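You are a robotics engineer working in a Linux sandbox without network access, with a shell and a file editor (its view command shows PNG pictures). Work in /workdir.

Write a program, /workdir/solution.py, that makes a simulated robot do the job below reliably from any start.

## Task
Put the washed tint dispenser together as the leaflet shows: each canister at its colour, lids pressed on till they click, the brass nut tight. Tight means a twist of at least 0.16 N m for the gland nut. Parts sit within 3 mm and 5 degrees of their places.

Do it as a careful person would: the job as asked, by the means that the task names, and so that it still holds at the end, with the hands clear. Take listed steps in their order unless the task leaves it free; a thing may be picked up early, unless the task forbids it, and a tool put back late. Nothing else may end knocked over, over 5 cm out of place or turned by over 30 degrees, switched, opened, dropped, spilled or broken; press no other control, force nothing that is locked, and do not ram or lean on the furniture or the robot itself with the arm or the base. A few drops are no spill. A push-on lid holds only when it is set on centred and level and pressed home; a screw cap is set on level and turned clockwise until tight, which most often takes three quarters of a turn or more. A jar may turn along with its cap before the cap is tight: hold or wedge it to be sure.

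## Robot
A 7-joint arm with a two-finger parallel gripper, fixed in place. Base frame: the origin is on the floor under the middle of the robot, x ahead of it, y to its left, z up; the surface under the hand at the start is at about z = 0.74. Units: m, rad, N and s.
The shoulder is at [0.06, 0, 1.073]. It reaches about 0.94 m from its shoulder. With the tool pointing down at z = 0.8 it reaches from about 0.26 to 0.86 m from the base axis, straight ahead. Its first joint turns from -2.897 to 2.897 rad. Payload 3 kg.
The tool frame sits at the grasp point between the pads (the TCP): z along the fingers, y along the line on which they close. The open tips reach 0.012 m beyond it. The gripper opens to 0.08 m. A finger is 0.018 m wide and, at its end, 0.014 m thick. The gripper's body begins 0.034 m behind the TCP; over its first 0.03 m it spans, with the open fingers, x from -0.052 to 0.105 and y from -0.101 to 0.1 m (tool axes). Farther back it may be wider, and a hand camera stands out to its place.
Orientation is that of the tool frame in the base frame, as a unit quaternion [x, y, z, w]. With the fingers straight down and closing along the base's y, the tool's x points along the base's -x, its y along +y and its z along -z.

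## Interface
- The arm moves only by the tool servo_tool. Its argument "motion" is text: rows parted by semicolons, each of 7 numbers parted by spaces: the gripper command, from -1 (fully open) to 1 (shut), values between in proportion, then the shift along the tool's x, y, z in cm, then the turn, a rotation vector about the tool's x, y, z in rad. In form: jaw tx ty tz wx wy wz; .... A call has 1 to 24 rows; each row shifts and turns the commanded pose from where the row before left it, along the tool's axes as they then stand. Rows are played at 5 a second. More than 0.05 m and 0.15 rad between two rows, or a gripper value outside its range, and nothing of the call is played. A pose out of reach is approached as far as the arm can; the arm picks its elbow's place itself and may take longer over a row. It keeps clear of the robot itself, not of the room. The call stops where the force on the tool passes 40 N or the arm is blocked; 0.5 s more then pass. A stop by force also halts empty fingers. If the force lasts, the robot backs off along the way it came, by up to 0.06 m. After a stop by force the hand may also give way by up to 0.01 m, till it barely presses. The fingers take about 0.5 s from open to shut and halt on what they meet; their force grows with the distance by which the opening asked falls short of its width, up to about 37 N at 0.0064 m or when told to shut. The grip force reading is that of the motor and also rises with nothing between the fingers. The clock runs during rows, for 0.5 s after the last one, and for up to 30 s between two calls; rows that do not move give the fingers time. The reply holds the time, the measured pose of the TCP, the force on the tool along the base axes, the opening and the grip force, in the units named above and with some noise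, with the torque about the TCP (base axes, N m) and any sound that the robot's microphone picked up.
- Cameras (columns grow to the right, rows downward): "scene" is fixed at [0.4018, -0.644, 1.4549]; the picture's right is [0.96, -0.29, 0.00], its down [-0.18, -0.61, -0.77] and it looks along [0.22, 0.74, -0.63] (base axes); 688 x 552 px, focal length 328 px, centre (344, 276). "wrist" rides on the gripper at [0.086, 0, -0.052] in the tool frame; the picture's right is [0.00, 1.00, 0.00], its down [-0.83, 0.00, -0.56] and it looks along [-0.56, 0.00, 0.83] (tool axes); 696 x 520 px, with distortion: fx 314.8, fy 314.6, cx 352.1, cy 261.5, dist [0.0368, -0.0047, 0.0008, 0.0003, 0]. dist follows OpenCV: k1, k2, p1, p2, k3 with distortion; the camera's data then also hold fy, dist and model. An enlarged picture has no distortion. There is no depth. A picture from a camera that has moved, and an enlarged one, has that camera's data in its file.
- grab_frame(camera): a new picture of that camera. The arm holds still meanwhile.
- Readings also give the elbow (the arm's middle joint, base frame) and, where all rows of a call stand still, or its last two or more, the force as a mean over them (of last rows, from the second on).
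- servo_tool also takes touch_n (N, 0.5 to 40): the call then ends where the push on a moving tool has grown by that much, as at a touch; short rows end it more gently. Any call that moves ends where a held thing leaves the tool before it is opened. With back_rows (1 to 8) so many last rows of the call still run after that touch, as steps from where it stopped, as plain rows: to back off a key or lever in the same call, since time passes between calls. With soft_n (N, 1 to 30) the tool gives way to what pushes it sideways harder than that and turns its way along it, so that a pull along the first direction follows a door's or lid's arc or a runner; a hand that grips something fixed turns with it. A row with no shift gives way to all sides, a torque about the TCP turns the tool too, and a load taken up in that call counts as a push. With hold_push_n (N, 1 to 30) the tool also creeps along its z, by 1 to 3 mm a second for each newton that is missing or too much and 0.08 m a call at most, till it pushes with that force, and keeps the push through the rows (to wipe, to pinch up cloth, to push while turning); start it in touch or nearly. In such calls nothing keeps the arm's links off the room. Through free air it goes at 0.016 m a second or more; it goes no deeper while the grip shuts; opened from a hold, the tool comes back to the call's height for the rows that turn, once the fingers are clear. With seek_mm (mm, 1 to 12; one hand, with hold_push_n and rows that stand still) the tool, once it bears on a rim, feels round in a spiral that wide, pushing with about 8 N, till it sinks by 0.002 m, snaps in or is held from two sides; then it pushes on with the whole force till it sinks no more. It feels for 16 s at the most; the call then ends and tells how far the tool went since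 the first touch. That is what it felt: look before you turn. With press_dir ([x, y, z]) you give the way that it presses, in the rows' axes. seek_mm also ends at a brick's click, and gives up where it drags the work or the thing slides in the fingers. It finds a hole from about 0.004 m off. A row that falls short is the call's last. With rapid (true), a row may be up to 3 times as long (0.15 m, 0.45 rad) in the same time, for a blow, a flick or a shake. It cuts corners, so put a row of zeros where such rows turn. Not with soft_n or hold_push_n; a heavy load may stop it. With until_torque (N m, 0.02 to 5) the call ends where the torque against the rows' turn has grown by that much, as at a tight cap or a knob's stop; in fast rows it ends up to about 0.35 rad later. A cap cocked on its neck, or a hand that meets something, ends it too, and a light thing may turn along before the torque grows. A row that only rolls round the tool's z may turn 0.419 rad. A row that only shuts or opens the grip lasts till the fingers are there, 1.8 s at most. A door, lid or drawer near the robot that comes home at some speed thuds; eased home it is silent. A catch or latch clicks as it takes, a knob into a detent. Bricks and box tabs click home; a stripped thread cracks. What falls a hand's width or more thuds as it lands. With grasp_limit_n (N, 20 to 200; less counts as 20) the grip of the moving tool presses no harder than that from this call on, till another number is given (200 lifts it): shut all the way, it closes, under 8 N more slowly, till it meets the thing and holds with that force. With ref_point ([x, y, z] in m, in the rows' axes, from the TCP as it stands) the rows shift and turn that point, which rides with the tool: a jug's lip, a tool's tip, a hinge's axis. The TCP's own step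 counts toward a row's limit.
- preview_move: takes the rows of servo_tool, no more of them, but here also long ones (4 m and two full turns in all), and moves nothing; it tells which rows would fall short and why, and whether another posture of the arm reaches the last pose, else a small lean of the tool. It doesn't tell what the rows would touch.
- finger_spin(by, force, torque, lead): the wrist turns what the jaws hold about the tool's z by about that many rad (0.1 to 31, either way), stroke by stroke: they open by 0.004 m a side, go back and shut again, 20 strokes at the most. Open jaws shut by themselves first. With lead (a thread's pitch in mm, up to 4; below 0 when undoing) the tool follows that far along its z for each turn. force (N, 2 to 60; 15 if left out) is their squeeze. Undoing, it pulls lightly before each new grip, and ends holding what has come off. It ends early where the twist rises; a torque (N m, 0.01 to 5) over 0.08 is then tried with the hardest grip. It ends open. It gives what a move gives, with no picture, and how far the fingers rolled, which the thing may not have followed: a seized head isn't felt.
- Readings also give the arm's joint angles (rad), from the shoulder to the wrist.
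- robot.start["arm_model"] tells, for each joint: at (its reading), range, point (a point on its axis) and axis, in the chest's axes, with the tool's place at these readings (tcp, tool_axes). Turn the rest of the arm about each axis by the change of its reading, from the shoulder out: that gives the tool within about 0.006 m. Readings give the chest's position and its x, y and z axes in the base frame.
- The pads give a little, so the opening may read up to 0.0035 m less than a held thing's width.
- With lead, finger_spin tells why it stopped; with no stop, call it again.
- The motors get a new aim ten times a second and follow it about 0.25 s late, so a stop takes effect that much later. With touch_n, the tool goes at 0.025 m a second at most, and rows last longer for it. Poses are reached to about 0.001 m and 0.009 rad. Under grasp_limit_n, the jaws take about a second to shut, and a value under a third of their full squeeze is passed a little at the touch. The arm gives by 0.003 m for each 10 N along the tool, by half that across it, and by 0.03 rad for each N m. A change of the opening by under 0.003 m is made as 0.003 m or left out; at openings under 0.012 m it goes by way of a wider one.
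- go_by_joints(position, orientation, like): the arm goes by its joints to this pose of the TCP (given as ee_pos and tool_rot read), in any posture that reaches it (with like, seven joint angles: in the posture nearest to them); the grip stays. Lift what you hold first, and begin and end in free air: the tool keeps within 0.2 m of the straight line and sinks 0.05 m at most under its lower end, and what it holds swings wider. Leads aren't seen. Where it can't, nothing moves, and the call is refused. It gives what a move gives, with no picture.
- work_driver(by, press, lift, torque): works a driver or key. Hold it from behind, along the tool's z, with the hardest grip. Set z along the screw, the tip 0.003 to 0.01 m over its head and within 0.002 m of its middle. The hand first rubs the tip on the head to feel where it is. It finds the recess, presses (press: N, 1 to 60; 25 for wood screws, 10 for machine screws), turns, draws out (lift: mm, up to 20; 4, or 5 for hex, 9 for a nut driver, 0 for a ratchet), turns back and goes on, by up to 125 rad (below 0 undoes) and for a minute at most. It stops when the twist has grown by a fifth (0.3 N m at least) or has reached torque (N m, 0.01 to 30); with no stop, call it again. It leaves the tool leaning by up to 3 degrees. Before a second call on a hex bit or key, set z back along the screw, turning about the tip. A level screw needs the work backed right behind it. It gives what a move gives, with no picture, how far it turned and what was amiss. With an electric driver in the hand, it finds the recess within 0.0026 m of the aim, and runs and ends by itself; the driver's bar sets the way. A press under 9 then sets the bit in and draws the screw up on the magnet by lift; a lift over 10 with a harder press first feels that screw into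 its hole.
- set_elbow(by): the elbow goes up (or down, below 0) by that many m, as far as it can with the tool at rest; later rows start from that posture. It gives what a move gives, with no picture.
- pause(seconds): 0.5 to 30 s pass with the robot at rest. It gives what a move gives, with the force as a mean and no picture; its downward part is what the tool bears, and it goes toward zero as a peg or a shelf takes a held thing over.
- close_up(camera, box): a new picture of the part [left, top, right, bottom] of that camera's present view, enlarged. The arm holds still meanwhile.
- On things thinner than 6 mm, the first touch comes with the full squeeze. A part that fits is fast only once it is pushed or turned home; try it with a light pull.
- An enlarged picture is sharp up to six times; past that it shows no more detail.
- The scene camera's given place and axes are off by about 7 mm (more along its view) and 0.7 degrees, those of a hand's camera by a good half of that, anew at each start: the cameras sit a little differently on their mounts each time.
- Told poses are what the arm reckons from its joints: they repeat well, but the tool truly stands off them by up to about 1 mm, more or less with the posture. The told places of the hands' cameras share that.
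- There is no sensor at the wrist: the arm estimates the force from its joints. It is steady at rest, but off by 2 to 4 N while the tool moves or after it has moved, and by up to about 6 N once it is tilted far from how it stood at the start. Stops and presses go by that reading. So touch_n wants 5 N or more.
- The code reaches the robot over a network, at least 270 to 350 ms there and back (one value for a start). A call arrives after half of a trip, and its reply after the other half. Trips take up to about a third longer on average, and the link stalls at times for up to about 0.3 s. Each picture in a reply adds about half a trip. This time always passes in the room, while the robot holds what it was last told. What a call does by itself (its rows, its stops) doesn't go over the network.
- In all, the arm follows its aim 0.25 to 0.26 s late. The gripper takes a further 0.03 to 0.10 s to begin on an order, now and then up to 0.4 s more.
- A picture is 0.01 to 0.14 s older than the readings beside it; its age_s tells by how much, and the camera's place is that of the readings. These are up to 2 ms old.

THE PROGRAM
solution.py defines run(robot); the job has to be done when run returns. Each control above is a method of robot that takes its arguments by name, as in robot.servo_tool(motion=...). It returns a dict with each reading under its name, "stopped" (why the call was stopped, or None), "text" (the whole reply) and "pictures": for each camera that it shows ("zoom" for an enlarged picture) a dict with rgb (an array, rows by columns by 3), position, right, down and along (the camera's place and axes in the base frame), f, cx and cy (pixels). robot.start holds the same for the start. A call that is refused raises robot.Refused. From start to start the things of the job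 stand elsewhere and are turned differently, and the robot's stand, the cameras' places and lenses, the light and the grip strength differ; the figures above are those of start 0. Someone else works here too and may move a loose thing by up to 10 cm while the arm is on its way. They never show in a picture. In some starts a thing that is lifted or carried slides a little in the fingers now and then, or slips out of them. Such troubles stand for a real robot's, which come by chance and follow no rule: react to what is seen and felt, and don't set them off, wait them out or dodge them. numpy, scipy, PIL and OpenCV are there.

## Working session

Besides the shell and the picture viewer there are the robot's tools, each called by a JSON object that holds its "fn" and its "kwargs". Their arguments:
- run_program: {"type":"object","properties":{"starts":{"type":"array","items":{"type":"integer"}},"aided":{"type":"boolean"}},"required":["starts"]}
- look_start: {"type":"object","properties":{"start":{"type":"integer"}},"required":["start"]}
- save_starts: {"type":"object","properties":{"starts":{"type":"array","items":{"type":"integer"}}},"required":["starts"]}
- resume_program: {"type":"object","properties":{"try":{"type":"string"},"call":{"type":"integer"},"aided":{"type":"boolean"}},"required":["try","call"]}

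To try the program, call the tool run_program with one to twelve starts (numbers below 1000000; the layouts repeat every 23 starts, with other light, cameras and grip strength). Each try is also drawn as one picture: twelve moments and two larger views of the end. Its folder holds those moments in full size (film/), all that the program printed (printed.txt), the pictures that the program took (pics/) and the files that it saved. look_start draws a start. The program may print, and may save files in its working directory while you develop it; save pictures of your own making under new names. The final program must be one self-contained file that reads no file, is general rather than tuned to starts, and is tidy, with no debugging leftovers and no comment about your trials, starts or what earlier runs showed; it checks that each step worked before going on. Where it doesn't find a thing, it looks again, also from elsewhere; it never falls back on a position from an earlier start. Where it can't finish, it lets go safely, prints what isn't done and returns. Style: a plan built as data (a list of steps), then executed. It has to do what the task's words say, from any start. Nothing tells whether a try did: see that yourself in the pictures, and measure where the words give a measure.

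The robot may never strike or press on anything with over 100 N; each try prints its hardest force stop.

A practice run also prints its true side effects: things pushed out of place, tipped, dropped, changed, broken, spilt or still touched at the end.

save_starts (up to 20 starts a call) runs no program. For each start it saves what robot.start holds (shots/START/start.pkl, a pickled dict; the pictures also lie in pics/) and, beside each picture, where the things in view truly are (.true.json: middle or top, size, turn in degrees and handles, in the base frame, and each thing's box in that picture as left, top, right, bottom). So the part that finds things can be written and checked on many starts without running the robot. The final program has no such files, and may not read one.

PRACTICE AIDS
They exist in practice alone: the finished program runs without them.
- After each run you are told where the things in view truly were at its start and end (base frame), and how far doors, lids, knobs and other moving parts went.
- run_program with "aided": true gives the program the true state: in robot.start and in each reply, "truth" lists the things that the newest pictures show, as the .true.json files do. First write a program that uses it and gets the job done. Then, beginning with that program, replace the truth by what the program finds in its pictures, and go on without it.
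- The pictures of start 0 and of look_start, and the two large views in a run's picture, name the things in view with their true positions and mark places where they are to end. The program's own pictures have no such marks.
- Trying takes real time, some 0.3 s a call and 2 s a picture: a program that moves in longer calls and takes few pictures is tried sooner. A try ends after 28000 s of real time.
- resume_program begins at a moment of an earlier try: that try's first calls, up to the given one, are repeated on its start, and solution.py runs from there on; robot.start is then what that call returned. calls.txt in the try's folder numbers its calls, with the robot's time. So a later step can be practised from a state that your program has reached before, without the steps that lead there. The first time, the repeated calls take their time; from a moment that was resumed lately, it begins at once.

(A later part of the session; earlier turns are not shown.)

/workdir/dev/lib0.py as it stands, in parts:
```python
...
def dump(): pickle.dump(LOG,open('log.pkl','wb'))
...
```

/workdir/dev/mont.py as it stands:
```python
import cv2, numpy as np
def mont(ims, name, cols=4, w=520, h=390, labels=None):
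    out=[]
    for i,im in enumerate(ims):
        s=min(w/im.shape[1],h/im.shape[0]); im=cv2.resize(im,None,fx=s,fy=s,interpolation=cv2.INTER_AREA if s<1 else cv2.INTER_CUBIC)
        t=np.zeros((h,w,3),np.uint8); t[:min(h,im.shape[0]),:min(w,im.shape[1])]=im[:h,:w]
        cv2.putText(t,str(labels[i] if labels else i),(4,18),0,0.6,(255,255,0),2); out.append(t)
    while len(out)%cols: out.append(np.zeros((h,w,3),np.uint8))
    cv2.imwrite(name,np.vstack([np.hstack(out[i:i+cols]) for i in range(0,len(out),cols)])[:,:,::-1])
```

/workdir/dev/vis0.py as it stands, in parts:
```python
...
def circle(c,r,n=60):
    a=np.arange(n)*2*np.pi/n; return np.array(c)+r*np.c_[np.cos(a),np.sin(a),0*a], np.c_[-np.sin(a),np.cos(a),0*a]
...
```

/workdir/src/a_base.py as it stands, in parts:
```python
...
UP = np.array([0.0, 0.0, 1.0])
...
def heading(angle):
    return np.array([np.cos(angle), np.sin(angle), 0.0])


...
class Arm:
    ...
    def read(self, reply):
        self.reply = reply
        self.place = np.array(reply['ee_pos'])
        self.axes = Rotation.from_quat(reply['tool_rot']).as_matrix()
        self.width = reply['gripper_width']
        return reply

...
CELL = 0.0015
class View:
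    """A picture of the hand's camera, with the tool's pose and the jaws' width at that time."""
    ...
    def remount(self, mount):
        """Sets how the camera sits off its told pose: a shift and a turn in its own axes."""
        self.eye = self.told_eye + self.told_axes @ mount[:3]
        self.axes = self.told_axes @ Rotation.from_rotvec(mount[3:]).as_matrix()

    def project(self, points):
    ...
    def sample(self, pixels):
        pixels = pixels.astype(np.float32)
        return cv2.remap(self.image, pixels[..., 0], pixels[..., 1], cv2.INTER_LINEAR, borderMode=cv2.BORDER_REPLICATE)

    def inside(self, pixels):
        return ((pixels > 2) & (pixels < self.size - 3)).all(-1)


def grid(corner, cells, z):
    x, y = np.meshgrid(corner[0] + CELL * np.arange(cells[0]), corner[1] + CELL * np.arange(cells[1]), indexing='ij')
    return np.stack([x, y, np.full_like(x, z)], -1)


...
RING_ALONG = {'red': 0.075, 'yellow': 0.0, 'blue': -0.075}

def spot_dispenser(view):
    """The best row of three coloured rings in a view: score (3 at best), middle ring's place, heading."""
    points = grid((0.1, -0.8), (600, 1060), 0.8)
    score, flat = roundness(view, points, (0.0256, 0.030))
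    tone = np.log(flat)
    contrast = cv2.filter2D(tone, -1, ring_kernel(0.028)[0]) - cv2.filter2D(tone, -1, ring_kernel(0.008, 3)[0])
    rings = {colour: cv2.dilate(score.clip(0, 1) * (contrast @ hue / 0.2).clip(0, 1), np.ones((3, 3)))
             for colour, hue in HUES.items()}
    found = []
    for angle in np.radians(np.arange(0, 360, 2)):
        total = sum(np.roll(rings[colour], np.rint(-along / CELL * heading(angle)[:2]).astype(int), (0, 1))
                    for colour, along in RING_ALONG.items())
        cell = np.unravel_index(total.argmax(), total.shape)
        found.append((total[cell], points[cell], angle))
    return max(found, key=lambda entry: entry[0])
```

{"fn": "run_program", "kwargs": {"starts": [13,8], "aided": true}}

```text
start 13: the program ran to its end; ended at 49 s after 36 calls; force stops 0; side effects: none; picture: runs/020_start13/film.png
truly, at the start (base frame, m): red tint canister middle [0.823, -0.027, 0.777], turned -109.0 degrees; stirring paddle middle [0.323, 0.006, 0.794], turned 31.0 degrees; yellow tint canister middle [0.806, -0.188, 0.777], turned -71.0 degrees; stirring paddle middle [0.429, 0.305, 0.794], turned -60.0 degrees; blue tint canister middle [0.762, 0.075, 0.777], turned -161.0 degrees; stirring paddle middle [0.415, 0.047, 0.794], turned 120.0 degrees; pump plunger middle [0.438, 0.16, 0.801], turned -159.0 degrees; canister lid middle [0.72, 0.251, 0.746], turned -14.0 degrees; canister lid middle [0.74, 0.162, 0.746], turned -4.0 degrees; canister lid middle [0.643, 0.13, 0.746], turned 101.0 degrees; gland nut middle [0.476, 0.086, 0.747], turned -180.0 degrees; plunger holder middle [0.438, 0.16, 0.755], turned -159.0 degrees; leaflet middle [0.514, -0.217, 0.873], turned 172.0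 degrees
truly, at the end (base frame, m): red tint canister middle [0.823, -0.027, 0.777], turned -109.0 degrees; stirring paddle middle [0.323, 0.006, 0.794], turned 31.0 degrees; yellow tint canister middle [0.806, -0.188, 0.777], turned -71.0 degrees; stirring paddle middle [0.429, 0.305, 0.794], turned -60.0 degrees; blue tint canister middle [0.762, 0.075, 0.777], turned -161.0 degrees; stirring paddle middle [0.415, 0.047, 0.794], turned 120.0 degrees; pump plunger middle [0.438, 0.16, 0.801], turned -159.0 degrees; canister lid middle [0.72, 0.251, 0.746], turned -14.0 degrees; canister lid middle [0.74, 0.162, 0.746], turned -4.0 degrees; canister lid middle [0.643, 0.13, 0.746], turned 101.0 degrees; gland nut middle [0.476, 0.086, 0.747], turned -180.0 degrees; short post middle [0.955, 0.16, 0.783], turned -180.0 degrees; short post middle [0.955, 0.1, 0.783], turned -180.0 degrees; long post middle [0.955, 0.04, 0.811], turned -180.0 degrees; post holder middle [0.955, 0.07, 0.75], turned 180.0 degrees; long post middle [0.955, -0.02, 0.811], turned -180.0 degrees
2.833060085773468 [ 0.583 -0.017  0.8  ] 0.0
0.00/0.000 -0.26/0.000 -0.30/0.000 -0.01/0.000 -0.07/0.000 -0.08/0.001 -0.08/0.000 -0.07/0.000 -0.04/0.000 -0.00/0.000 0.04/0.000 0.12/0.000 0.33/0.000 0.27/0.001 0.22/0.000 0.16/0.000

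start 8: the program ran to its end; ended at 49 s after 35 calls; force stops 0; side effects: none; picture: runs/020_start8/film.png
truly, at the start (base frame, m): red tint canister middle [0.511, 0.576, 0.777], turned 95.0 degrees; stirring paddle middle [0.639, 0.133, 0.794], turned -20.0 degrees; yellow tint canister middle [0.634, 0.658, 0.777], turned -128.0 degrees; stirring paddle middle [0.497, 0.293, 0.794], turned 84.0 degrees; blue tint canister middle [0.58, 0.504, 0.777], turned 159.0 degrees; stirring paddle middle [0.856, 0.042, 0.794], turned 28.0 degrees; pump plunger middle [0.714, 0.169, 0.801], turned -53.0 degrees; canister lid middle [0.39, 0.438, 0.746], turned 138.0 degrees; canister lid middle [0.517, 0.407, 0.746], turned 21.0 degrees; canister lid middle [0.605, 0.318, 0.746], turned 75.0 degrees; gland nut middle [0.686, 0.359, 0.747], turned -139.0 degrees
truly, at the end (base frame, m): red tint canister middle [0.511, 0.576, 0.777], turned 95.0 degrees; stirring paddle middle [0.639, 0.133, 0.794], turned -20.0 degrees; yellow tint canister middle [0.634, 0.658, 0.777], turned -128.0 degrees; stirring paddle middle [0.497, 0.293, 0.794], turned 84.0 degrees; blue tint canister middle [0.58, 0.504, 0.777], turned 159.0 degrees; stirring paddle middle [0.856, 0.042, 0.794], turned 28.0 degrees; pump plunger middle [0.714, 0.169, 0.801], turned -53.0 degrees; canister lid middle [0.39, 0.438, 0.746], turned 138.0 degrees; canister lid middle [0.517, 0.407, 0.746], turned 21.0 degrees; canister lid middle [0.605, 0.318, 0.746], turned 75.0 degrees; gland nut middle [0.686, 0.359, 0.747], turned -139.0 degrees; short post middle [0.343, 0.562, 0.783], turned -45.0 degrees; short post middle [0.385, 0.605, 0.783], turned -45.0 degrees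; long post middle [0.428, 0.647, 0.811], turned -45.0 degrees; post holder middle [0.407, 0.626, 0.75], turned -45.0 degrees; long post middle [0.47, 0.689, 0.811], turned -45.0 degrees
2.7453498244285583 [0.7285 0.4225 0.8   ] 2.3736477827122884
0.02/0.000 0.21/0.000 0.18/0.000 0.35/0.000 0.02/0.000 -0.01/0.001 -0.06/0.000 -0.10/0.001 -0.14/0.001 -0.17/0.001 -0.18/0.000 -0.18/0.001 -0.30/0.000 -0.17/0.000 -0.01/0.000 0.13/0.001
```

{"fn": "run_program", "kwargs": {"starts": [2,3,5,6,10,15,16,17], "aided": true}}

```text
start 2: the program ran to its end; ended at 48 s after 36 calls; force stops 0; side effects: none; picture: runs/021_start2/film.png
truly, at the start (base frame, m): red tint canister middle [0.4, 0.729, 0.777], turned -30.0 degrees; stirring paddle middle [0.554, 0.125, 0.794], turned -37.0 degrees; yellow tint canister middle [0.35, 0.602, 0.777], turned -31.0 degrees; stirring paddle middle [0.771, 0.347, 0.794], turned 109.0 degrees; blue tint canister middle [0.412, 0.524, 0.777], turned -19.0 degrees; stirring paddle middle [0.633, 0.349, 0.794], turned -152.0 degrees; pump plunger middle [0.695, 0.288, 0.801], turned -7.0 degrees; canister lid middle [0.297, 0.444, 0.746], turned -33.0 degrees; canister lid middle [0.363, 0.293, 0.746], turned -93.0 degrees; canister lid middle [0.538, 0.447, 0.746], turned 142.0 degrees; gland nut middle [0.509, 0.349, 0.747], turned 122.0 degrees; short post middle [0.202, 0.633, 0.783], turned -45.0 degrees; short post middle [0.244, 0.675, 0.783], turned -45.0 degrees; long post middle [0.286, 0.718, 0.811], turned -45.0 degrees; post holder middle [0.265, 0.697, 0.75], turned -45.0 degrees; short shelf middle [0.185, 0.741, 0.745], turned 45.0 degrees
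truly, at the end (base frame, m): red tint canister middle [0.4, 0.729, 0.777], turned -30.0 degrees; stirring paddle middle [0.554, 0.125, 0.794], turned -37.0 degrees; yellow tint canister middle [0.35, 0.602, 0.777], turned -31.0 degrees; stirring paddle middle [0.771, 0.347, 0.794], turned 109.0 degrees; blue tint canister middle [0.412, 0.524, 0.777], turned -19.0 degrees; stirring paddle middle [0.633, 0.349, 0.794], turned -152.0 degrees; pump plunger middle [0.695, 0.288, 0.801], turned -7.0 degrees; canister lid middle [0.297, 0.444, 0.746], turned -33.0 degrees; canister lid middle [0.363, 0.293, 0.746], turned -93.0 degrees; canister lid middle [0.538, 0.447, 0.746], turned 142.0 degrees; gland nut middle [0.509, 0.349, 0.747], turned 122.0 degrees; short post middle [0.202, 0.633, 0.783], turned -45.0 degrees; short post middle [0.244, 0.675, 0.783], turned -45.0 degrees; long post middle [0.286, 0.718, 0.811], turned -45.0 degrees; post holder middle [0.265, 0.697, 0.75], turned -45.0 degrees; long post middle [0.329, 0.76, 0.811], turned -45.0 degrees
2.8054370880126953 [0.583 0.499 0.8  ] 2.3387411976724017
0.00/0.001 0.12/0.000 0.10/0.001 0.30/0.000 0.02/0.000 -0.01/0.001 -0.05/0.000 -0.10/0.000 -0.15/0.000 -0.20/0.001 -0.25/0.001 -0.34/0.001 -0.34/0.001 -0.17/0.000 0.02/0.000 0.21/0.000

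start 3: the program ran to its end; ended at 45 s after 35 calls; force stops 0; side effects: none; picture: runs/021_start3/film.png
truly, at the start (base frame, m): red tint canister middle [0.414, 0.617, 0.777], turned -34.0 degrees; stirring paddle middle [0.884, 0.361, 0.794], turned 88.0 degrees; yellow tint canister middle [0.521, 0.652, 0.777], turned -44.0 degrees; stirring paddle middle [0.649, 0.211, 0.794], turned -116.0 degrees; blue tint canister middle [0.478, 0.51, 0.777], turned -20.0 degrees; stirring paddle middle [0.54, 0.321, 0.794], turned -82.0 degrees; pump plunger middle [0.69, 0.307, 0.801], turned -32.0 degrees; canister lid middle [0.292, 0.433, 0.746], turned -133.0 degrees; canister lid middle [0.401, 0.309, 0.746], turned -124.0 degrees; canister lid middle [0.508, 0.406, 0.746], turned 107.0 degrees; gland nut middle [0.624, 0.437, 0.747], turned 123.0 degrees; plunger holder middle [0.69, 0.307, 0.755], turned -32.0 degrees
truly, at the end (base frame, m): red tint canister middle [0.414, 0.617, 0.777], turned -34.0 degrees; stirring paddle middle [0.884, 0.361, 0.794], turned 88.0 degrees; yellow tint canister middle [0.521, 0.652, 0.777], turned -44.0 degrees; stirring paddle middle [0.649, 0.211, 0.794], turned -116.0 degrees; blue tint canister middle [0.478, 0.51, 0.777], turned -20.0 degrees; stirring paddle middle [0.54, 0.321, 0.794], turned -82.0 degrees; pump plunger middle [0.69, 0.307, 0.801], turned -32.0 degrees; canister lid middle [0.292, 0.433, 0.746], turned -133.0 degrees; canister lid middle [0.401, 0.309, 0.746], turned -124.0 degrees; canister lid middle [0.508, 0.406, 0.746], turned 107.0 degrees; gland nut middle [0.624, 0.437, 0.747], turned 123.0 degrees; short post middle [0.272, 0.633, 0.783], turned -45.0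 degrees; short post middle [0.315, 0.675, 0.783], turned -45.0 degrees; long post middle [0.357, 0.718, 0.811], turned -45.0 degrees; post holder middle [0.336, 0.696, 0.75], turned -45.0 degrees; long post middle [0.4, 0.76, 0.811], turned -45.0 degrees
2.7505988478660583 [0.6565 0.496  0.8   ] 2.3387411976724017
-0.11/0.000 0.06/0.000 0.06/0.001 0.24/0.000 0.23/0.000 0.20/0.001 0.16/0.000 0.12/0.001 0.07/0.000 0.03/0.000 -0.01/0.001 -0.04/0.001 -0.07/0.001 0.09/0.001 0.20/0.000 0.03/0.000

start 5: the program ran to its end; ended at 48 s after 34 calls; force stops 0; side effects: none; picture: runs/021_start5/film.png
truly, at the start (base frame, m): red tint canister middle [0.691, 0.116, 0.777], turned -102.0 degrees; stirring paddle middle [0.646, -0.332, 0.794], turned -149.0 degrees; yellow tint canister middle [0.836, 0.021, 0.777], turned -21.0 degrees; stirring paddle middle [0.72, -0.283, 0.794], turned 138.0 degrees; blue tint canister middle [0.707, -0.032, 0.777], turned -79.0 degrees; stirring paddle middle [0.581, -0.189, 0.794], turned 176.0 degrees; pump plunger middle [0.845, -0.386, 0.801], turned -80.0 degrees; canister lid middle [0.512, 0.021, 0.746], turned -70.0 degrees; canister lid middle [0.517, -0.109, 0.746], turned 41.0 degrees; canister lid middle [0.671, -0.159, 0.746], turned -27.0 degrees; gland nut middle [0.558, -0.261, 0.747], turned 105.0 degrees
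truly, at the end (base frame, m): red tint canister middle [0.691, 0.116, 0.777], turned -102.0 degrees; stirring paddle middle [0.646, -0.332, 0.794], turned -149.0 degrees; yellow tint canister middle [0.836, 0.021, 0.777], turned -21.0 degrees; stirring paddle middle [0.72, -0.283, 0.794], turned 138.0 degrees; blue tint canister middle [0.707, -0.032, 0.777], turned -79.0 degrees; stirring paddle middle [0.581, -0.189, 0.794], turned 176.0 degrees; pump plunger middle [0.845, -0.386, 0.801], turned -80.0 degrees; canister lid middle [0.512, 0.021, 0.746], turned -70.0 degrees; canister lid middle [0.517, -0.109, 0.746], turned 41.0 degrees; canister lid middle [0.671, -0.159, 0.746], turned -27.0 degrees; gland nut middle [0.558, -0.261, 0.747], turned 105.0 degrees; short post middle [0.64, 0.205, 0.783], turned -90.0 degrees; short post middle [0.7, 0.205, 0.783], turned -90.0 degrees; long post middle [0.76, 0.205, 0.811], turned -90.0 degrees; post holder middle [0.73, 0.205, 0.75], turned -90.0 degrees; long post middle [0.82, 0.205, 0.811], turned -90.0 degrees
2.781708836555481 [ 0.8095 -0.1625  0.8   ] 1.5707963267948966
-0.19/0.000 -0.05/0.000 -0.04/0.000 0.13/0.000 0.18/0.001 0.13/0.001 0.08/0.001 0.02/0.000 -0.03/0.000 -0.08/0.000 -0.11/0.000 -0.13/0.000 -0.20/0.001 -0.08/0.001 0.12/0.000 0.29/0.000

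start 6: the program ran to its end; ended at 44 s after 36 calls; force stops 0; side effects: none; picture: runs/021_start6/film.png
truly, at the start (base frame, m): red tint canister middle [0.637, 0.156, 0.777], turned -143.0 degrees; stirring paddle middle [0.565, -0.449, 0.794], turned -61.0 degrees; yellow tint canister middle [0.729, 0.041, 0.777], turned -139.0 degrees; stirring paddle middle [0.742, -0.325, 0.794], turned -15.0 degrees; blue tint canister middle [0.605, 0.046, 0.777], turned 124.0 degrees; stirring paddle middle [0.538, -0.274, 0.794], turned 90.0 degrees; pump plunger middle [0.643, -0.372, 0.801], turned -95.0 degrees; canister lid middle [0.448, 0.1, 0.746], turned -74.0 degrees; canister lid middle [0.441, -0.065, 0.746], turned -118.0 degrees; canister lid middle [0.608, -0.093, 0.746], turned 175.0 degrees; gland nut middle [0.475, -0.223, 0.747], turned -47.0 degrees; plunger holder middle [0.643, -0.372, 0.755], turned -95.0 degrees
truly, at the end (base frame, m): red tint canister middle [0.637, 0.156, 0.777], turned -143.0 degrees; stirring paddle middle [0.565, -0.449, 0.794], turned -61.0 degrees; yellow tint canister middle [0.729, 0.041, 0.777], turned -139.0 degrees; stirring paddle middle [0.742, -0.325, 0.794], turned -15.0 degrees; blue tint canister middle [0.605, 0.046, 0.777], turned 124.0 degrees; stirring paddle middle [0.538, -0.274, 0.794], turned 90.0 degrees; pump plunger middle [0.643, -0.372, 0.801], turned -95.0 degrees; canister lid middle [0.448, 0.1, 0.746], turned -74.0 degrees; canister lid middle [0.441, -0.065, 0.746], turned -118.0 degrees; canister lid middle [0.608, -0.093, 0.746], turned 175.0 degrees; gland nut middle [0.475, -0.223, 0.747], turned -47.0 degrees; short post middle [0.54, 0.255,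 0.783], turned -90.0 degrees; short post middle [0.6, 0.255, 0.783], turned -90.0 degrees; long post middle [0.66, 0.255, 0.811], turned -90.0 degrees; post holder middle [0.63, 0.255, 0.75], turned -90.0 degrees; long post middle [0.72, 0.255, 0.811], turned -90.0 degrees
2.7739155888557434 [ 0.7105 -0.119   0.8   ] 1.5707963267948966
-0.01/0.000 -0.03/0.000 -0.03/0.001 0.13/0.000 0.35/0.001 0.27/0.001 0.19/0.000 0.11/0.000 0.03/0.000 -0.04/0.001 -0.11/0.000 -0.09/0.001 -0.17/0.000 -0.02/0.001 0.18/0.001 0.01/0.000

start 10: the program ran to its end; ended at 55 s after 38 calls; force stops 0; side effects: none; picture: runs/021_start10/film.png
truly, at the start (base frame, m): red tint canister middle [0.305, 0.527, 0.777], turned -48.0 degrees; stirring paddle middle [0.434, 0.246, 0.794], turned 22.0 degrees; yellow tint canister middle [0.442, 0.657, 0.777], turned -134.0 degrees; stirring paddle middle [0.698, 0.273, 0.794], turned 145.0 degrees; blue tint canister middle [0.384, 0.591, 0.777], turned -124.0 degrees; stirring paddle middle [0.583, 0.261, 0.794], turned 154.0 degrees; pump plunger middle [0.753, 0.397, 0.801], turned -39.0 degrees; canister lid middle [0.316, 0.661, 0.746], turned -45.0 degrees; canister lid middle [0.253, 0.458, 0.746], turned -162.0 degrees; canister lid middle [0.424, 0.496, 0.746], turned -135.0 degrees; gland nut middle [0.501, 0.332, 0.747], turned 76.0 degrees; short post middle [0.166, 0.668, 0.783], turned -45.0 degrees; short post middle [0.209, 0.711, 0.783], turned -45.0 degrees; long post middle [0.251, 0.753, 0.811], turned -45.0 degrees; post holder middle [0.23, 0.732, 0.75], turned -45.0 degrees
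truly, at the end (base frame, m): red tint canister middle [0.305, 0.527, 0.777], turned -48.0 degrees; stirring paddle middle [0.434, 0.246, 0.794], turned 22.0 degrees; yellow tint canister middle [0.442, 0.657, 0.777], turned -134.0 degrees; stirring paddle middle [0.698, 0.273, 0.794], turned 145.0 degrees; blue tint canister middle [0.384, 0.591, 0.777], turned -124.0 degrees; stirring paddle middle [0.583, 0.261, 0.794], turned 154.0 degrees; pump plunger middle [0.753, 0.397, 0.801], turned -39.0 degrees; canister lid middle [0.316, 0.661, 0.746], turned -45.0 degrees; canister lid middle [0.253, 0.458, 0.746], turned -162.0 degrees; canister lid middle [0.424, 0.496, 0.746], turned -135.0 degrees; gland nut middle [0.501, 0.332, 0.747], turned 76.0 degrees; short post middle [0.166, 0.668, 0.783], turned -45.0 degrees; short post middle [0.209, 0.711, 0.783], turned -45.0 degrees; long post middle [0.251, 0.753, 0.811], turned -45.0 degrees; post holder middle [0.23, 0.732, 0.75], turned -45.0 degrees
2.7742468118667603 [0.55  0.529 0.8  ] 2.3736477827122884
0.01/0.001 0.13/0.000 0.11/0.000 0.32/0.000 0.01/0.001 -0.02/0.000 -0.06/0.001 -0.11/0.001 -0.16/0.000 -0.21/0.000 -0.26/0.001 -0.01/0.000 -0.04/0.001 0.14/0.000 0.31/0.000 0.02/0.000

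start 15: the program ran to its end; ended at 49 s after 37 calls; force stops 0; side effects: none; picture: runs/021_start15/film.png
truly, at the start (base frame, m): red tint canister middle [0.704, 0.112, 0.777], turned 28.0 degrees; stirring paddle middle [0.622, -0.179, 0.794], turned -68.0 degrees; yellow tint canister middle [0.706, 0.032, 0.777], turned 8.0 degrees; stirring paddle middle [0.654, -0.322, 0.794], turned -90.0 degrees; blue tint canister middle [0.602, 0.013, 0.777], turned -81.0 degrees; stirring paddle middle [0.4, -0.232, 0.794], turned 16.0 degrees; pump plunger middle [0.696, -0.43, 0.801], turned -66.0 degrees; canister lid middle [0.543, 0.099, 0.746], turned -129.0 degrees; canister lid middle [0.559, -0.068, 0.746], turned 12.0 degrees; canister lid middle [0.508, -0.157, 0.746], turned 49.0 degrees; gland nut middle [0.538, -0.298, 0.747], turned 34.0 degrees; short post middle [0.54, 0.205, 0.783], turned -90.0 degrees; short post middle [0.6, 0.205, 0.783], turned -90.0 degrees; long post middle [0.66, 0.205, 0.811], turned -90.0 degrees; post holder middle [0.63, 0.205, 0.75], turned -90.0 degrees; long post middle [0.72, 0.205, 0.811], turned -90.0 degrees
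truly, at the end (base frame, m): red tint canister middle [0.704, 0.112, 0.777], turned 28.0 degrees; stirring paddle middle [0.622, -0.179, 0.794], turned -68.0 degrees; yellow tint canister middle [0.706, 0.032, 0.777], turned 8.0 degrees; stirring paddle middle [0.654, -0.322, 0.794], turned -90.0 degrees; blue tint canister middle [0.602, 0.013, 0.777], turned -81.0 degrees; stirring paddle middle [0.4, -0.232, 0.794], turned 16.0 degrees; pump plunger middle [0.696, -0.43, 0.801], turned -66.0 degrees; canister lid middle [0.543, 0.099, 0.746], turned -129.0 degrees; canister lid middle [0.559, -0.068, 0.746], turned 12.0 degrees; canister lid middle [0.508, -0.157, 0.746], turned 49.0 degrees; gland nut middle [0.538, -0.298, 0.747], turned 34.0 degrees; short post middle [0.54, 0.205, 0.783], turned -90.0 degrees; short post middle [0.6, 0.205, 0.783], turned -90.0 degrees; long post middle [0.66, 0.205, 0.811], turned -90.0 degrees; post holder middle [0.63, 0.205, 0.75], turned -90.0 degrees; long post middle [0.72, 0.205, 0.811], turned -90.0 degrees
2.7921549677848816 [ 0.7105 -0.1655  0.8   ] 1.5707963267948966
0.01/0.000 0.01/0.001 0.01/0.001 0.18/0.001 0.39/0.000 0.31/0.000 0.23/0.000 0.14/0.000 0.07/0.000 -0.00/0.000 -0.06/0.000 -0.10/0.001 -0.19/0.000 -0.01/0.000 0.16/0.001 0.01/0.000

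start 16: the program ran to its end; ended at 44 s after 34 calls; force stops 0; side effects: none; picture: runs/021_start16/film.png
truly, at the start (base frame, m): red tint canister middle [0.739, 0.432, 0.777], turned -91.0 degrees; stirring paddle middle [0.881, 0.159, 0.794], turned -124.0 degrees; yellow tint canister middle [0.822, 0.43, 0.777], turned 125.0 degrees; stirring paddle middle [0.771, -0.115, 0.794], turned -55.0 degrees; blue tint canister middle [0.787, 0.336, 0.777], turned 148.0 degrees; stirring paddle middle [0.58, -0.084, 0.794], turned -21.0 degrees; pump plunger middle [0.853, -0.085, 0.801], turned -117.0 degrees; canister lid middle [0.671, 0.314, 0.746], turned 29.0 degrees; canister lid middle [0.514, 0.166, 0.746], turned -101.0 degrees; canister lid middle [0.678, 0.18, 0.746], turned 63.0 degrees; gland nut middle [0.745, 0.036, 0.747], turned 43.0 degrees
truly, at the end (base frame, m): red tint canister middle [0.739, 0.432, 0.777], turned -91.0 degrees; stirring paddle middle [0.881, 0.159, 0.794], turned -124.0 degrees; yellow tint canister middle [0.822, 0.43, 0.777], turned 125.0 degrees; stirring paddle middle [0.771, -0.115, 0.794], turned -55.0 degrees; blue tint canister middle [0.787, 0.336, 0.777], turned 148.0 degrees; stirring paddle middle [0.58, -0.084, 0.794], turned -21.0 degrees; pump plunger middle [0.853, -0.085, 0.801], turned -117.0 degrees; canister lid middle [0.671, 0.314, 0.746], turned 29.0 degrees; canister lid middle [0.514, 0.166, 0.746], turned -101.0 degrees; canister lid middle [0.678, 0.18, 0.746], turned 63.0 degrees; gland nut middle [0.745, 0.036, 0.747], turned 43.0 degrees; short post middle [0.64, 0.555, 0.783], turned -90.0 degrees; short post middle [0.7, 0.555, 0.783], turned -90.0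 degrees; long post middle [0.76, 0.555, 0.811], turned -90.0 degrees; post holder middle [0.73, 0.555, 0.75], turned -90.0 degrees; long post middle [0.82, 0.555, 0.811], turned -90.0 degrees
2.752148747444153 [0.814 0.187 0.8  ] 1.5707963267948966
-0.25/0.001 -0.11/0.000 -0.12/0.001 0.07/0.001 0.01/0.001 -0.01/0.001 -0.03/0.000 -0.10/0.001 -0.14/0.000 -0.19/0.001 -0.24/0.001 -0.28/0.001 -0.28/0.001 -0.09/0.001 0.07/0.000 0.20/0.000

start 17: the program ran to its end; ended at 50 s after 36 calls; force stops 0; side effects: none; picture: runs/021_start17/film.png
truly, at the start (base frame, m): red tint canister middle [0.766, -0.05, 0.777], turned -171.0 degrees; stirring paddle middle [0.498, 0.229, 0.794], turned -145.0 degrees; yellow tint canister middle [0.828, -0.154, 0.777], turned 166.0 degrees; stirring paddle middle [0.428, 0.082, 0.794], turned 42.0 degrees; blue tint canister middle [0.629, 0.089, 0.777], turned -163.0 degrees; stirring paddle middle [0.529, 0.069, 0.794], turned -116.0 degrees; pump plunger middle [0.326, 0.042, 0.801], turned 173.0 degrees; canister lid middle [0.837, 0.061, 0.746], turned -50.0 degrees; canister lid middle [0.783, 0.286, 0.746], turned -60.0 degrees; canister lid middle [0.699, 0.171, 0.746], turned -99.0 degrees; gland nut middle [0.495, 0.14, 0.747], turned 168.0 degrees; light switch rocker middle [0.15, -0.334, 1.193], turned to 7.0 degrees (shut -7.0, open 7.0); leaflet middle [0.453, -0.19, 0.873], turned -179.0 degrees; plunger holder middle [0.326, 0.042, 0.755], turned 173.0 degrees
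truly, at the end (base frame, m): red tint canister middle [0.766, -0.05, 0.777], turned -171.0 degrees; stirring paddle middle [0.498, 0.229, 0.794], turned -145.0 degrees; yellow tint canister middle [0.828, -0.154, 0.777], turned 166.0 degrees; stirring paddle middle [0.428, 0.082, 0.794], turned 42.0 degrees; blue tint canister middle [0.629, 0.089, 0.777], turned -163.0 degrees; stirring paddle middle [0.529, 0.069, 0.794], turned -116.0 degrees; pump plunger middle [0.326, 0.042, 0.801], turned 173.0 degrees; canister lid middle [0.837, 0.061, 0.746], turned -50.0 degrees; canister lid middle [0.783, 0.286, 0.746], turned -60.0 degrees; canister lid middle [0.699, 0.171, 0.746], turned -99.0 degrees; gland nut middle [0.495, 0.14, 0.747], turned 168.0 degrees; short post middle [0.955, 0.16, 0.783], turned -180.0 degrees; short post middle [0.955, 0.1, 0.783], turned -180.0 degrees; long post middle [0.955, 0.04, 0.811], turned -180.0 degrees; post holder middle [0.955, 0.07, 0.75], turned 180.0 degrees; long post middle [0.955, -0.02, 0.811], turned -180.0 degrees
truly, parts that move: light switch rocker turns from -7 (shut) to 7 (open) degrees: 7 at the start, 7 to 7 on the way, 7 at the end
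2.816888391971588 [ 0.5815 -0.0155  0.8   ] 0.0
0.21/0.000 -0.10/0.000 -0.12/0.000 -0.19/0.000 -0.22/0.000 -0.24/0.000 -0.24/0.000 -0.22/0.001 -0.21/0.000 -0.15/0.000 -0.10/0.000 -0.01/0.000 0.20/0.000 0.09/0.000 0.02/0.000 -0.06/0.000
```

```bash
cd /workdir && cat > src/b_fit.py <<'EOF'


# ---------------------------------------------------------------- fitting round things to pictures

@dataclass(frozen=True)
class Shape:
    """A round thing on its foot: stacked drums (radius, bottom, top) and further circles (radius, height)."""
    drums: tuple
    circles: tuple = ()


def behind_drum(points, eye, radius, bottom, top):
    ray = eye - points
    ends = (np.array([[bottom + 2e-4], [top - 2e-4]]) - points[:, 2]) / (ray[:, 2] + 1e-9)
    enter, leave = ends.min(0).clip(0, 1), ends.max(0).clip(0, 1)
    nearest = (-(points * ray)[:, :2].sum(1) / (ray[:, :2] ** 2).sum(1)).clip(enter, leave)
    return (enter < leave) & (np.linalg.norm((points + nearest[:, None] * ray)[:, :2], axis=1) < radius - 1e-4)


def behind_fingers(view, points):
    eye, hidden = (view.eye - view.tool) @ view.tool_axes, False
    ray = (points - view.tool) @ view.tool_axes - eye + 1e-9
    for side in (-1, 1):
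        for half, thick, front, back in ((0.0105, 0.017, 0.014, -0.012), (0.013, 0.03, -0.008, -0.06)):
            box = np.array([[-half, side * (view.width / 2 - 0.001), back], [half, side * (view.width / 2 + thick), front]])
            ends = (box[:, None] - eye) / ray
            hidden = hidden | (ends.min(0).max(1) < np.minimum(ends.max(0).min(1), 1))
    return hidden


def outline(view, shape, foot, axes, others=()):
    """Points and tangents of the edges that a view should show of a shape, in the shape's own frame."""
    eye = (view.eye - foot) @ axes
    points, tangents = [], []
    for radius, z in {*shape.circles, *((radius, z) for radius, *ends in shape.drums for z in ends)}:
        turn = np.exp(2j * np.pi * np.linspace(0, 1, int(np.clip(3500 * radius, 16, 80)), endpoint=False))
        points.append(np.c_[radius * turn.real, radius * turn.imag, np.full(len(turn), z)])
        tangents.append(np.c_[-turn.imag, turn.real, np.zeros(len(turn))])
    for radius, bottom, top in shape.drums:
        heights = np.arange(bottom + 0.002, top - 0.001, 0.002)
        if np.hypot(*eye[:2]) > 1.5 * radius:
            for side in (-1, 1):
                angle = np.arctan2(eye[1], eye[0]) + side * np.arccos(radius / np.hypot(*eye[:2]))
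                points.append(radius * heading(angle) + np.outer(heights, UP))
                tangents.append(np.tile(UP, (len(heights), 1)))
    points, tangents = np.vstack(points), np.vstack(tangents)
    placed = foot + points @ axes.T
    shown = view.inside(view.project(placed)) & ~behind_fingers(view, placed)
    for other, other_foot, other_axes in ((shape, foot, axes), *others):
        for drum in other.drums:
            shown &= ~behind_drum((placed - other_foot) @ other_axes, (view.eye - other_foot) @ other_axes, *drum)
    return points[shown], tangents[shown]


def find_edges(view, points, tangents, reach):
    """The strongest edge across each outline point: its pixel, its normal in metres per pixel, its weight."""
    pixels = view.project(points)
    along = view.project(points + 1e-4 * tangents) - pixels
    along /= np.linalg.norm(along, axis=1, keepdims=True) + 1e-12
    across = along[:, ::-1] * [1, -1]
    scale = view.focal[0] / ((points - view.eye) @ view.axes[:, 2])
    span = max(1.5, round(2 * reach * np.median(scale)) / 2)
    steps = np.arange(-span - 1, span + 1.1, 0.5)
    lines = pixels[:, None] + steps[:, None] * across[:, None]
    profile = sum(view.sample(lines + shift * along[:, None]) for shift in (-1.5, 0, 1.5)) / 3
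    slope = np.linalg.norm(profile[:, 2:] - profile[:, :-2], axis=2)
    peaks = (slope[:, 1:-1] >= slope[:, 2:]) & (slope[:, 1:-1] >= slope[:, :-2])
    best = (slope[:, 1:-1] * peaks * np.exp(-(steps[2:-2] / span) ** 2)).argmax(1)
    before, peak, after = (slope[np.arange(len(best)), best + k] for k in range(3))
    offset = steps[best + 2] + (0.25 * (before - after) / np.minimum(before - 2 * peak + after, -1e-6)).clip(-0.5, 0.5)
    weight = ((peak - 0.08) / 0.3).clip(0, 1) * peaks.any(1)
    return pixels + offset[:, None] * across, across / scale[:, None], weight


def fit(views, model, guess, spread, reaches=(0.002, 0.001, 0.0006), others=()):
    """Adjusts the numbers of model(numbers, view) -> [(shape, foot, axes)] to the edges in the views.

    The spread tells how far each number may be from its guess. Also returns the share of the outline that was met.
    """
    guess, stiffness = np.array(guess, float), np.asarray(spread, float) ** -2.0
    numbers, share = guess.copy(), 0.0
    for reach in reaches:
        seen = []
        for view in views:
            for index, (shape, foot, axes) in enumerate(model(numbers, view)):
                points, tangents = outline(view, shape, foot, axes, others)
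                if len(points) > 8:
                    seen.append((view, index, points, *find_edges(view, foot + points @ axes.T, tangents @ axes.T, reach)))
        if not seen:
            return guess, 0.0

        def misses(trial):
            poses = {view: model(trial, view) for view in views}
            return np.concatenate([((view.project(poses[view][index][1] + points @ poses[view][index][2].T) - edge) * normal).sum(1)
                                   for view, index, points, edge, normal, _ in seen])

        weights = np.concatenate([entry[-1] for entry in seen])
        pixel = np.concatenate([np.linalg.norm(entry[-2], axis=1) for entry in seen])
        miss = misses(numbers)
        slopes = np.stack([(misses(numbers + step) - miss) / 1e-5 for step in 1e-5 * np.eye(len(numbers))], 1)
        for _ in range(5):
            trust = weights / (1 + (miss / np.maximum(reach / 4, pixel / 3)) ** 2) / (pixel ** 2 + 0.0004 ** 2)
            change = np.linalg.solve(slopes.T @ (trust[:, None] * slopes) + np.diag(stiffness),
                                     slopes.T @ (trust * miss) + stiffness * (numbers - guess))
            numbers, miss = numbers - change, miss - slopes @ change
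        share = np.mean(np.sqrt(weights) * (abs(miss) < np.maximum(0.0004, 0.6 * pixel)))
    return numbers, share


EYE = np.eye(3)
RING = Shape((), ((0.030, 0.0135), (0.0256, 0.0135), (0.005, 0.0)))
BARREL = Shape(((0.0135, 0.04, 0.07),), ((0.0097, 0.07),))
BARREL_ALONG = -0.150
DECK = 0.7865


def calibrate(views, centre, angle):
    """Finds the dispenser's place and heading together with the way the camera sits on the hand."""
    def model(numbers, view):
        view.remount(numbers[4:])
        row = [(RING, along) for along in RING_ALONG.values()] + [(BARREL, BARREL_ALONG)]
        return [(shape, numbers[:3] + along * heading(numbers[3]), EYE) for shape, along in row]

    return fit(views, model, [*centre[:2], DECK, angle, *np.zeros(6)], [0.02, 0.02, 0.0007, 0.05, *[0.004] * 3, *[0.01] * 3],
               (0.006, 0.005, 0.004, 0.003, 0.002, 0.0015, 0.001, 0.0006))
EOF
cat > dev/off.py <<'EOF'
import glob, json, sys, time, os
sys.path.insert(0,'/workdir/dev')
from mont import mont
np.set_printoptions(precision=4, suppress=True, linewidth=170)
def load(path):
    pic=json.load(open(path[:-4]+'.json')); pic['rgb']=cv2.imread(path)[:,:,::-1].copy(); return pic
def views_of(run,mount=np.zeros(6),width=0.08):
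    out=[]
    for f in sorted(glob.glob(run+'/pics/*_wrist.png')):
        pic=load(f); v=View(pic,width,mount); v.rgb=pic['rgb']; v.name=os.path.basename(f); out.append(v)
    return out
def truth_of(s):
    out={}
    for c in ('scene','wrist'):
        for t in json.load(open(f'/workdir/shots/{s%23}/pics/000_{c}.true.json'))['things']: out[(t['name'],tuple(t['centre']))]=t
    return list(out.values())
def draw(v,pieces,im=None,others=(),k=1):
    im=cv2.resize(v.rgb,None,fx=k,fy=k,interpolation=cv2.INTER_CUBIC) if im is None else im
    for shape,foot,axes in pieces:
        P,T=outline(v,shape,foot,axes,others)
        for u in v.project(foot+P@axes.T): cv2.circle(im,tuple(np.int32(np.round(((u+0.5)*k-0.5)*16))),14,(0,255,0),-1,cv2.LINE_AA,4)
    return im
RUNS={int(r.split('start')[1]):r for r in sorted(glob.glob('/workdir/runs/02[01]_*'))}
EOF
cat > dev/t2.py <<'EOF'
import pickle
CAL={}
for s,r in sorted(RUNS.items()):
    V=views_of(r); b=np.load(r+'/base.npy'); t=time.time()
    x,sh=calibrate(V[1:6],b[:3],b[3]); t=time.time()-t
    x2,sh2=calibrate(V[1:],b[:3],b[3])
    print(s,x[:4],x[4:]*1000,round(sh,2),round(t,1)); print('  ',x2[:4],x2[4:]*1000,round(sh2,2))
    CAL[s]=x2
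pickle.dump(CAL,open('dev/cal.pkl','wb'))
mont([draw(v,[(RING,x2[:3]+a*heading(x2[3]),EYE) for a in (0.075,0,-0.075)]+[(BARREL,x2[:3]-0.15*heading(x2[3]),EYE)]) for v in V[1:7]],'pics/c.png',3,640,480)
EOF
cat src/a_base.py src/b_fit.py dev/off.py dev/t2.py > /tmp/x.py && python /tmp/x.py
```

```text
2 [0.5856 0.4964 0.7855 2.3553] [-4.5793 -4.1063 -4.5483 -4.7936  4.0853 -0.5857] 0.77 0.2
   [0.5857 0.4964 0.7858 2.3556] [-4.7157 -4.0216 -4.0444 -4.9435  4.7145 -0.6779] 0.69
3 [0.656  0.4956 0.7855 2.355 ] [-1.848  -0.4956 -3.4691  4.4931  5.1479  6.6843] 0.73 0.2
   [0.656  0.4956 0.7857 2.3556] [-1.7292 -0.8915 -3.3911  2.5719  4.8714  6.1129] 0.65
5 [ 0.8146 -0.1631  0.7856  1.5692] [ 0.6487  0.3679 -1.113  -5.25   -2.9898 -2.2253] 0.77 0.2
   [ 0.8146 -0.1632  0.7858  1.5699] [ 0.4914  0.1706 -1.0013 -6.4827 -2.404  -2.8957] 0.68
6 [ 0.7142 -0.1172  0.7852  1.5658] [-1.4792 -2.8152 -1.0135 -8.7457  6.5531  6.308 ] 0.55 0.2
   [ 0.7151 -0.1134  0.7849  1.5711] [ 3.2539 -2.2894 -0.0895 -7.3242  4.4987  1.6601] 0.72
8 [0.7265 0.4252 0.7849 2.3577] [  2.6373  -4.0592 -11.3291  -4.5193   0.8915   2.5233] 0.71 0.2
   [0.7267 0.4252 0.7853 2.3552] [  2.8456  -4.3855 -11.1533  -6.5228   0.3405   4.4321] 0.62
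10 [0.5508 0.5319 0.786  2.3469] [ 1.1359  2.4123 -5.577   2.9778 -0.279   8.8586] 0.65 0.2
   [0.5507 0.5316 0.7869 2.3563] [ 0.8692  2.7654 -5.3149  3.0201  0.2492 -0.8153] 0.62
13 [ 0.5869 -0.0151  0.7851  0.0099] [-1.8029  1.2634  5.0059 -0.6098  5.724  -5.4243] 0.82 0.2
   [ 0.5869 -0.0156  0.7855 -0.0005] [-0.8975  1.8372  5.1646  1.0129  1.2661  4.2729] 0.76
15 [ 0.7146 -0.1637  0.7853  1.5751] [ 1.0816  1.7496  0.963   1.7179 -0.8498 -8.058 ] 0.82 0.2
   [ 0.7147 -0.1638  0.7854  1.5704] [ 1.0653  1.7721  1.4037  1.9344 -0.8176 -3.438 ] 0.76
16 [0.8147 0.1882 0.7849 1.5718] [ 0.8276 -0.1215 -2.8968  2.4234  1.1597  1.6549] 0.63 0.2
   [0.8147 0.1882 0.7853 1.5718] [ 0.7414 -0.3374 -2.6635  1.1733  1.3346  1.8829] 0.55
17 [ 0.5858 -0.0157  0.7843  0.0026] [-1.3247 -1.1407  3.0482 -7.1086  0.4449 -5.088 ] 0.8 0.2
   [ 0.5856 -0.016   0.7846 -0.0004] [-1.9202 -0.1386  3.1109 -3.7203  2.0281 -0.7908] 0.68
```

```bash
cd /workdir && python - <<'EOF'
s=open('src/a_base.py').read()
s=s.replace('''def grid(corner, cells, z):
    x, y = np.meshgrid(corner[0] + CELL * np.arange(cells[0]), corner[1] + CELL * np.arange(cells[1]), indexing='ij')
    return np.stack([x, y, np.full_like(x, z)], -1)''','''def grid(middle, half, z):
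    steps = np.arange(-half, half, CELL)
    x, y = np.meshgrid(middle[0] + steps, middle[1] + steps, indexing='ij')
    return np.stack([x, y, np.full_like(x, z)], -1)''')
s=s.replace('''def spot_dispenser(view):''','''def spot_dispenser(view, middle, half):''').replace("grid((0.1, -0.8), (600, 1060), 0.8)","grid(middle, half, 0.8)")
open('src/a_base.py','w').write(s)
s=open('src/b_fit.py').read()
i=s.index('def calibrate')
s=s[:i]+'''def calibrate(views, centre, angle):
    """Finds the dispenser's place and heading together with the way the camera sits on the hand."""
    def model(numbers, view):
        view.remount(numbers[4:])
        row = [(RING, along) for along in RING_ALONG.values()] + [(BARREL, BARREL_ALONG)]
        return [(shape, numbers[:3] + along * heading(numbers[3]), EYE) for shape, along in row]

    def ring_pixels(view, middle, way):
        return view.project(middle + np.outer(list(RING_ALONG.values()), heading(way)))

    def misses(numbers):
        pulls = [(numbers - guess) / spread]
        for view, pixels in sightings:
            view.remount(numbers[4:])
            pulls.append((ring_pixels(view, numbers[:3] + RING_HEIGHT * UP, numbers[3]) - pixels).ravel() / 1.5)
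        return np.concatenate(pulls)

    guess = np.array([*centre[:2], DECK, angle, *np.zeros(6)])
    spread = np.array([0.02, 0.02, 0.0007, 0.05, 0.004, 0.004, 0.008, 0.01, 0.01, 0.01])
    spots = [(view, *spot_dispenser(view, centre, 0.16)) for view in views]
    sightings = [(view, ring_pixels(view, middle, way)) for view, score, middle, way in spots if score > 1.5]
    rough = least_squares(misses, guess, x_scale=spread, loss='soft_l1').x
    return fit(views, model, rough, spread, (0.002, 0.002, 0.0015, 0.001, 0.0006))
'''
s=s.replace("RING = Shape((), ((0.030, 0.0135), (0.0256, 0.0135), (0.005, 0.0)))","RING_HEIGHT = 0.0135\nRING = Shape((), ((0.030, RING_HEIGHT), (0.0256, RING_HEIGHT), (0.005, 0.0)))").replace("DECK = 0.7865","DECK = 0.7855")
open('src/b_fit.py','w').write(s)
EOF
cat src/a_base.py src/b_fit.py dev/off.py dev/t2.py > /tmp/x.py && python /tmp/x.py
```

```text
2 [0.5856 0.4963 0.7853 2.3559] [-4.6398 -4.0516 -4.4131 -4.2924  4.2592 -1.1824] 0.77 0.4
   [0.5857 0.4964 0.7857 2.3556] [-4.7194 -4.0759 -3.9439 -4.8759  4.7108 -0.6773] 0.69
3 [0.656  0.4956 0.7853 2.3552] [-1.9048 -0.5762 -3.3607  4.5618  5.337   6.5928] 0.73 0.3
   [0.656  0.4956 0.7855 2.3556] [-1.7326 -0.9793 -3.2337  2.6706  4.881   6.1258] 0.65
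5 [ 0.8146 -0.1631  0.7854  1.5694] [ 0.6248  0.3126 -1.0206 -5.1201 -2.9198 -2.4171] 0.77 0.3
   [ 0.8146 -0.1632  0.7857  1.5699] [ 0.4868  0.0882 -0.8593 -6.4138 -2.3885 -2.9002] 0.68
6 [ 0.715  -0.1133  0.7847  1.5721] [ 2.8818 -2.0796 -0.3962 -6.0085  5.9687  0.9834] 0.77 0.4
   [ 0.7151 -0.1134  0.7848  1.5711] [ 3.2467 -2.3435  0.0045 -7.2746  4.5162  1.6523] 0.73
8 [0.7277 0.424  0.7856 2.355 ] [ 4.8098 -0.3864 -9.1771  3.4846 -8.9557  1.1248] 0.43 0.3
   [0.7267 0.4252 0.7852 2.3553] [  2.849   -4.4764 -11.0403  -6.5146   0.3483   4.3976] 0.62
10 [0.5508 0.5319 0.7858 2.3472] [ 1.1476  2.535  -5.3706  3.6996 -0.3901  8.3138] 0.65 0.3
   [0.5507 0.5316 0.7867 2.3563] [ 0.8808  2.7249 -5.1722  3.2116  0.1976 -0.8112] 0.62
13 [ 0.5869 -0.0151  0.7849  0.0101] [-1.8148  1.1506  5.1156 -0.6513  5.7836 -5.6058] 0.82 0.3
   [ 0.5869 -0.0156  0.7854 -0.0005] [-0.9116  1.7407  5.2976  1.0352  1.302   4.2777] 0.76
15 [ 0.7145 -0.1637  0.7852  1.5753] [ 1.0832  1.7413  1.0767  1.9405 -0.8706 -8.2577] 0.82 0.3
   [ 0.7147 -0.1638  0.7852  1.5704] [ 1.0591  1.7228  1.5083  2.0084 -0.8063 -3.4539] 0.76
16 [0.8146 0.1882 0.7847 1.5719] [ 0.8528 -0.1742 -2.7418  2.6806  1.0761  1.5725] 0.63 0.3
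   [0.8147 0.1882 0.785  1.5718] [ 0.7419 -0.4508 -2.4869  1.2142  1.3469  1.9055] 0.55
17 [ 0.5858 -0.0157  0.7841  0.003 ] [-1.3353 -1.2281  3.1487 -7.1176  0.5269 -5.4949] 0.8 0.3
   [ 0.5856 -0.016   0.7845 -0.0004] [-1.9379 -0.2002  3.2052 -3.6756  2.076  -0.7901] 0.68
```

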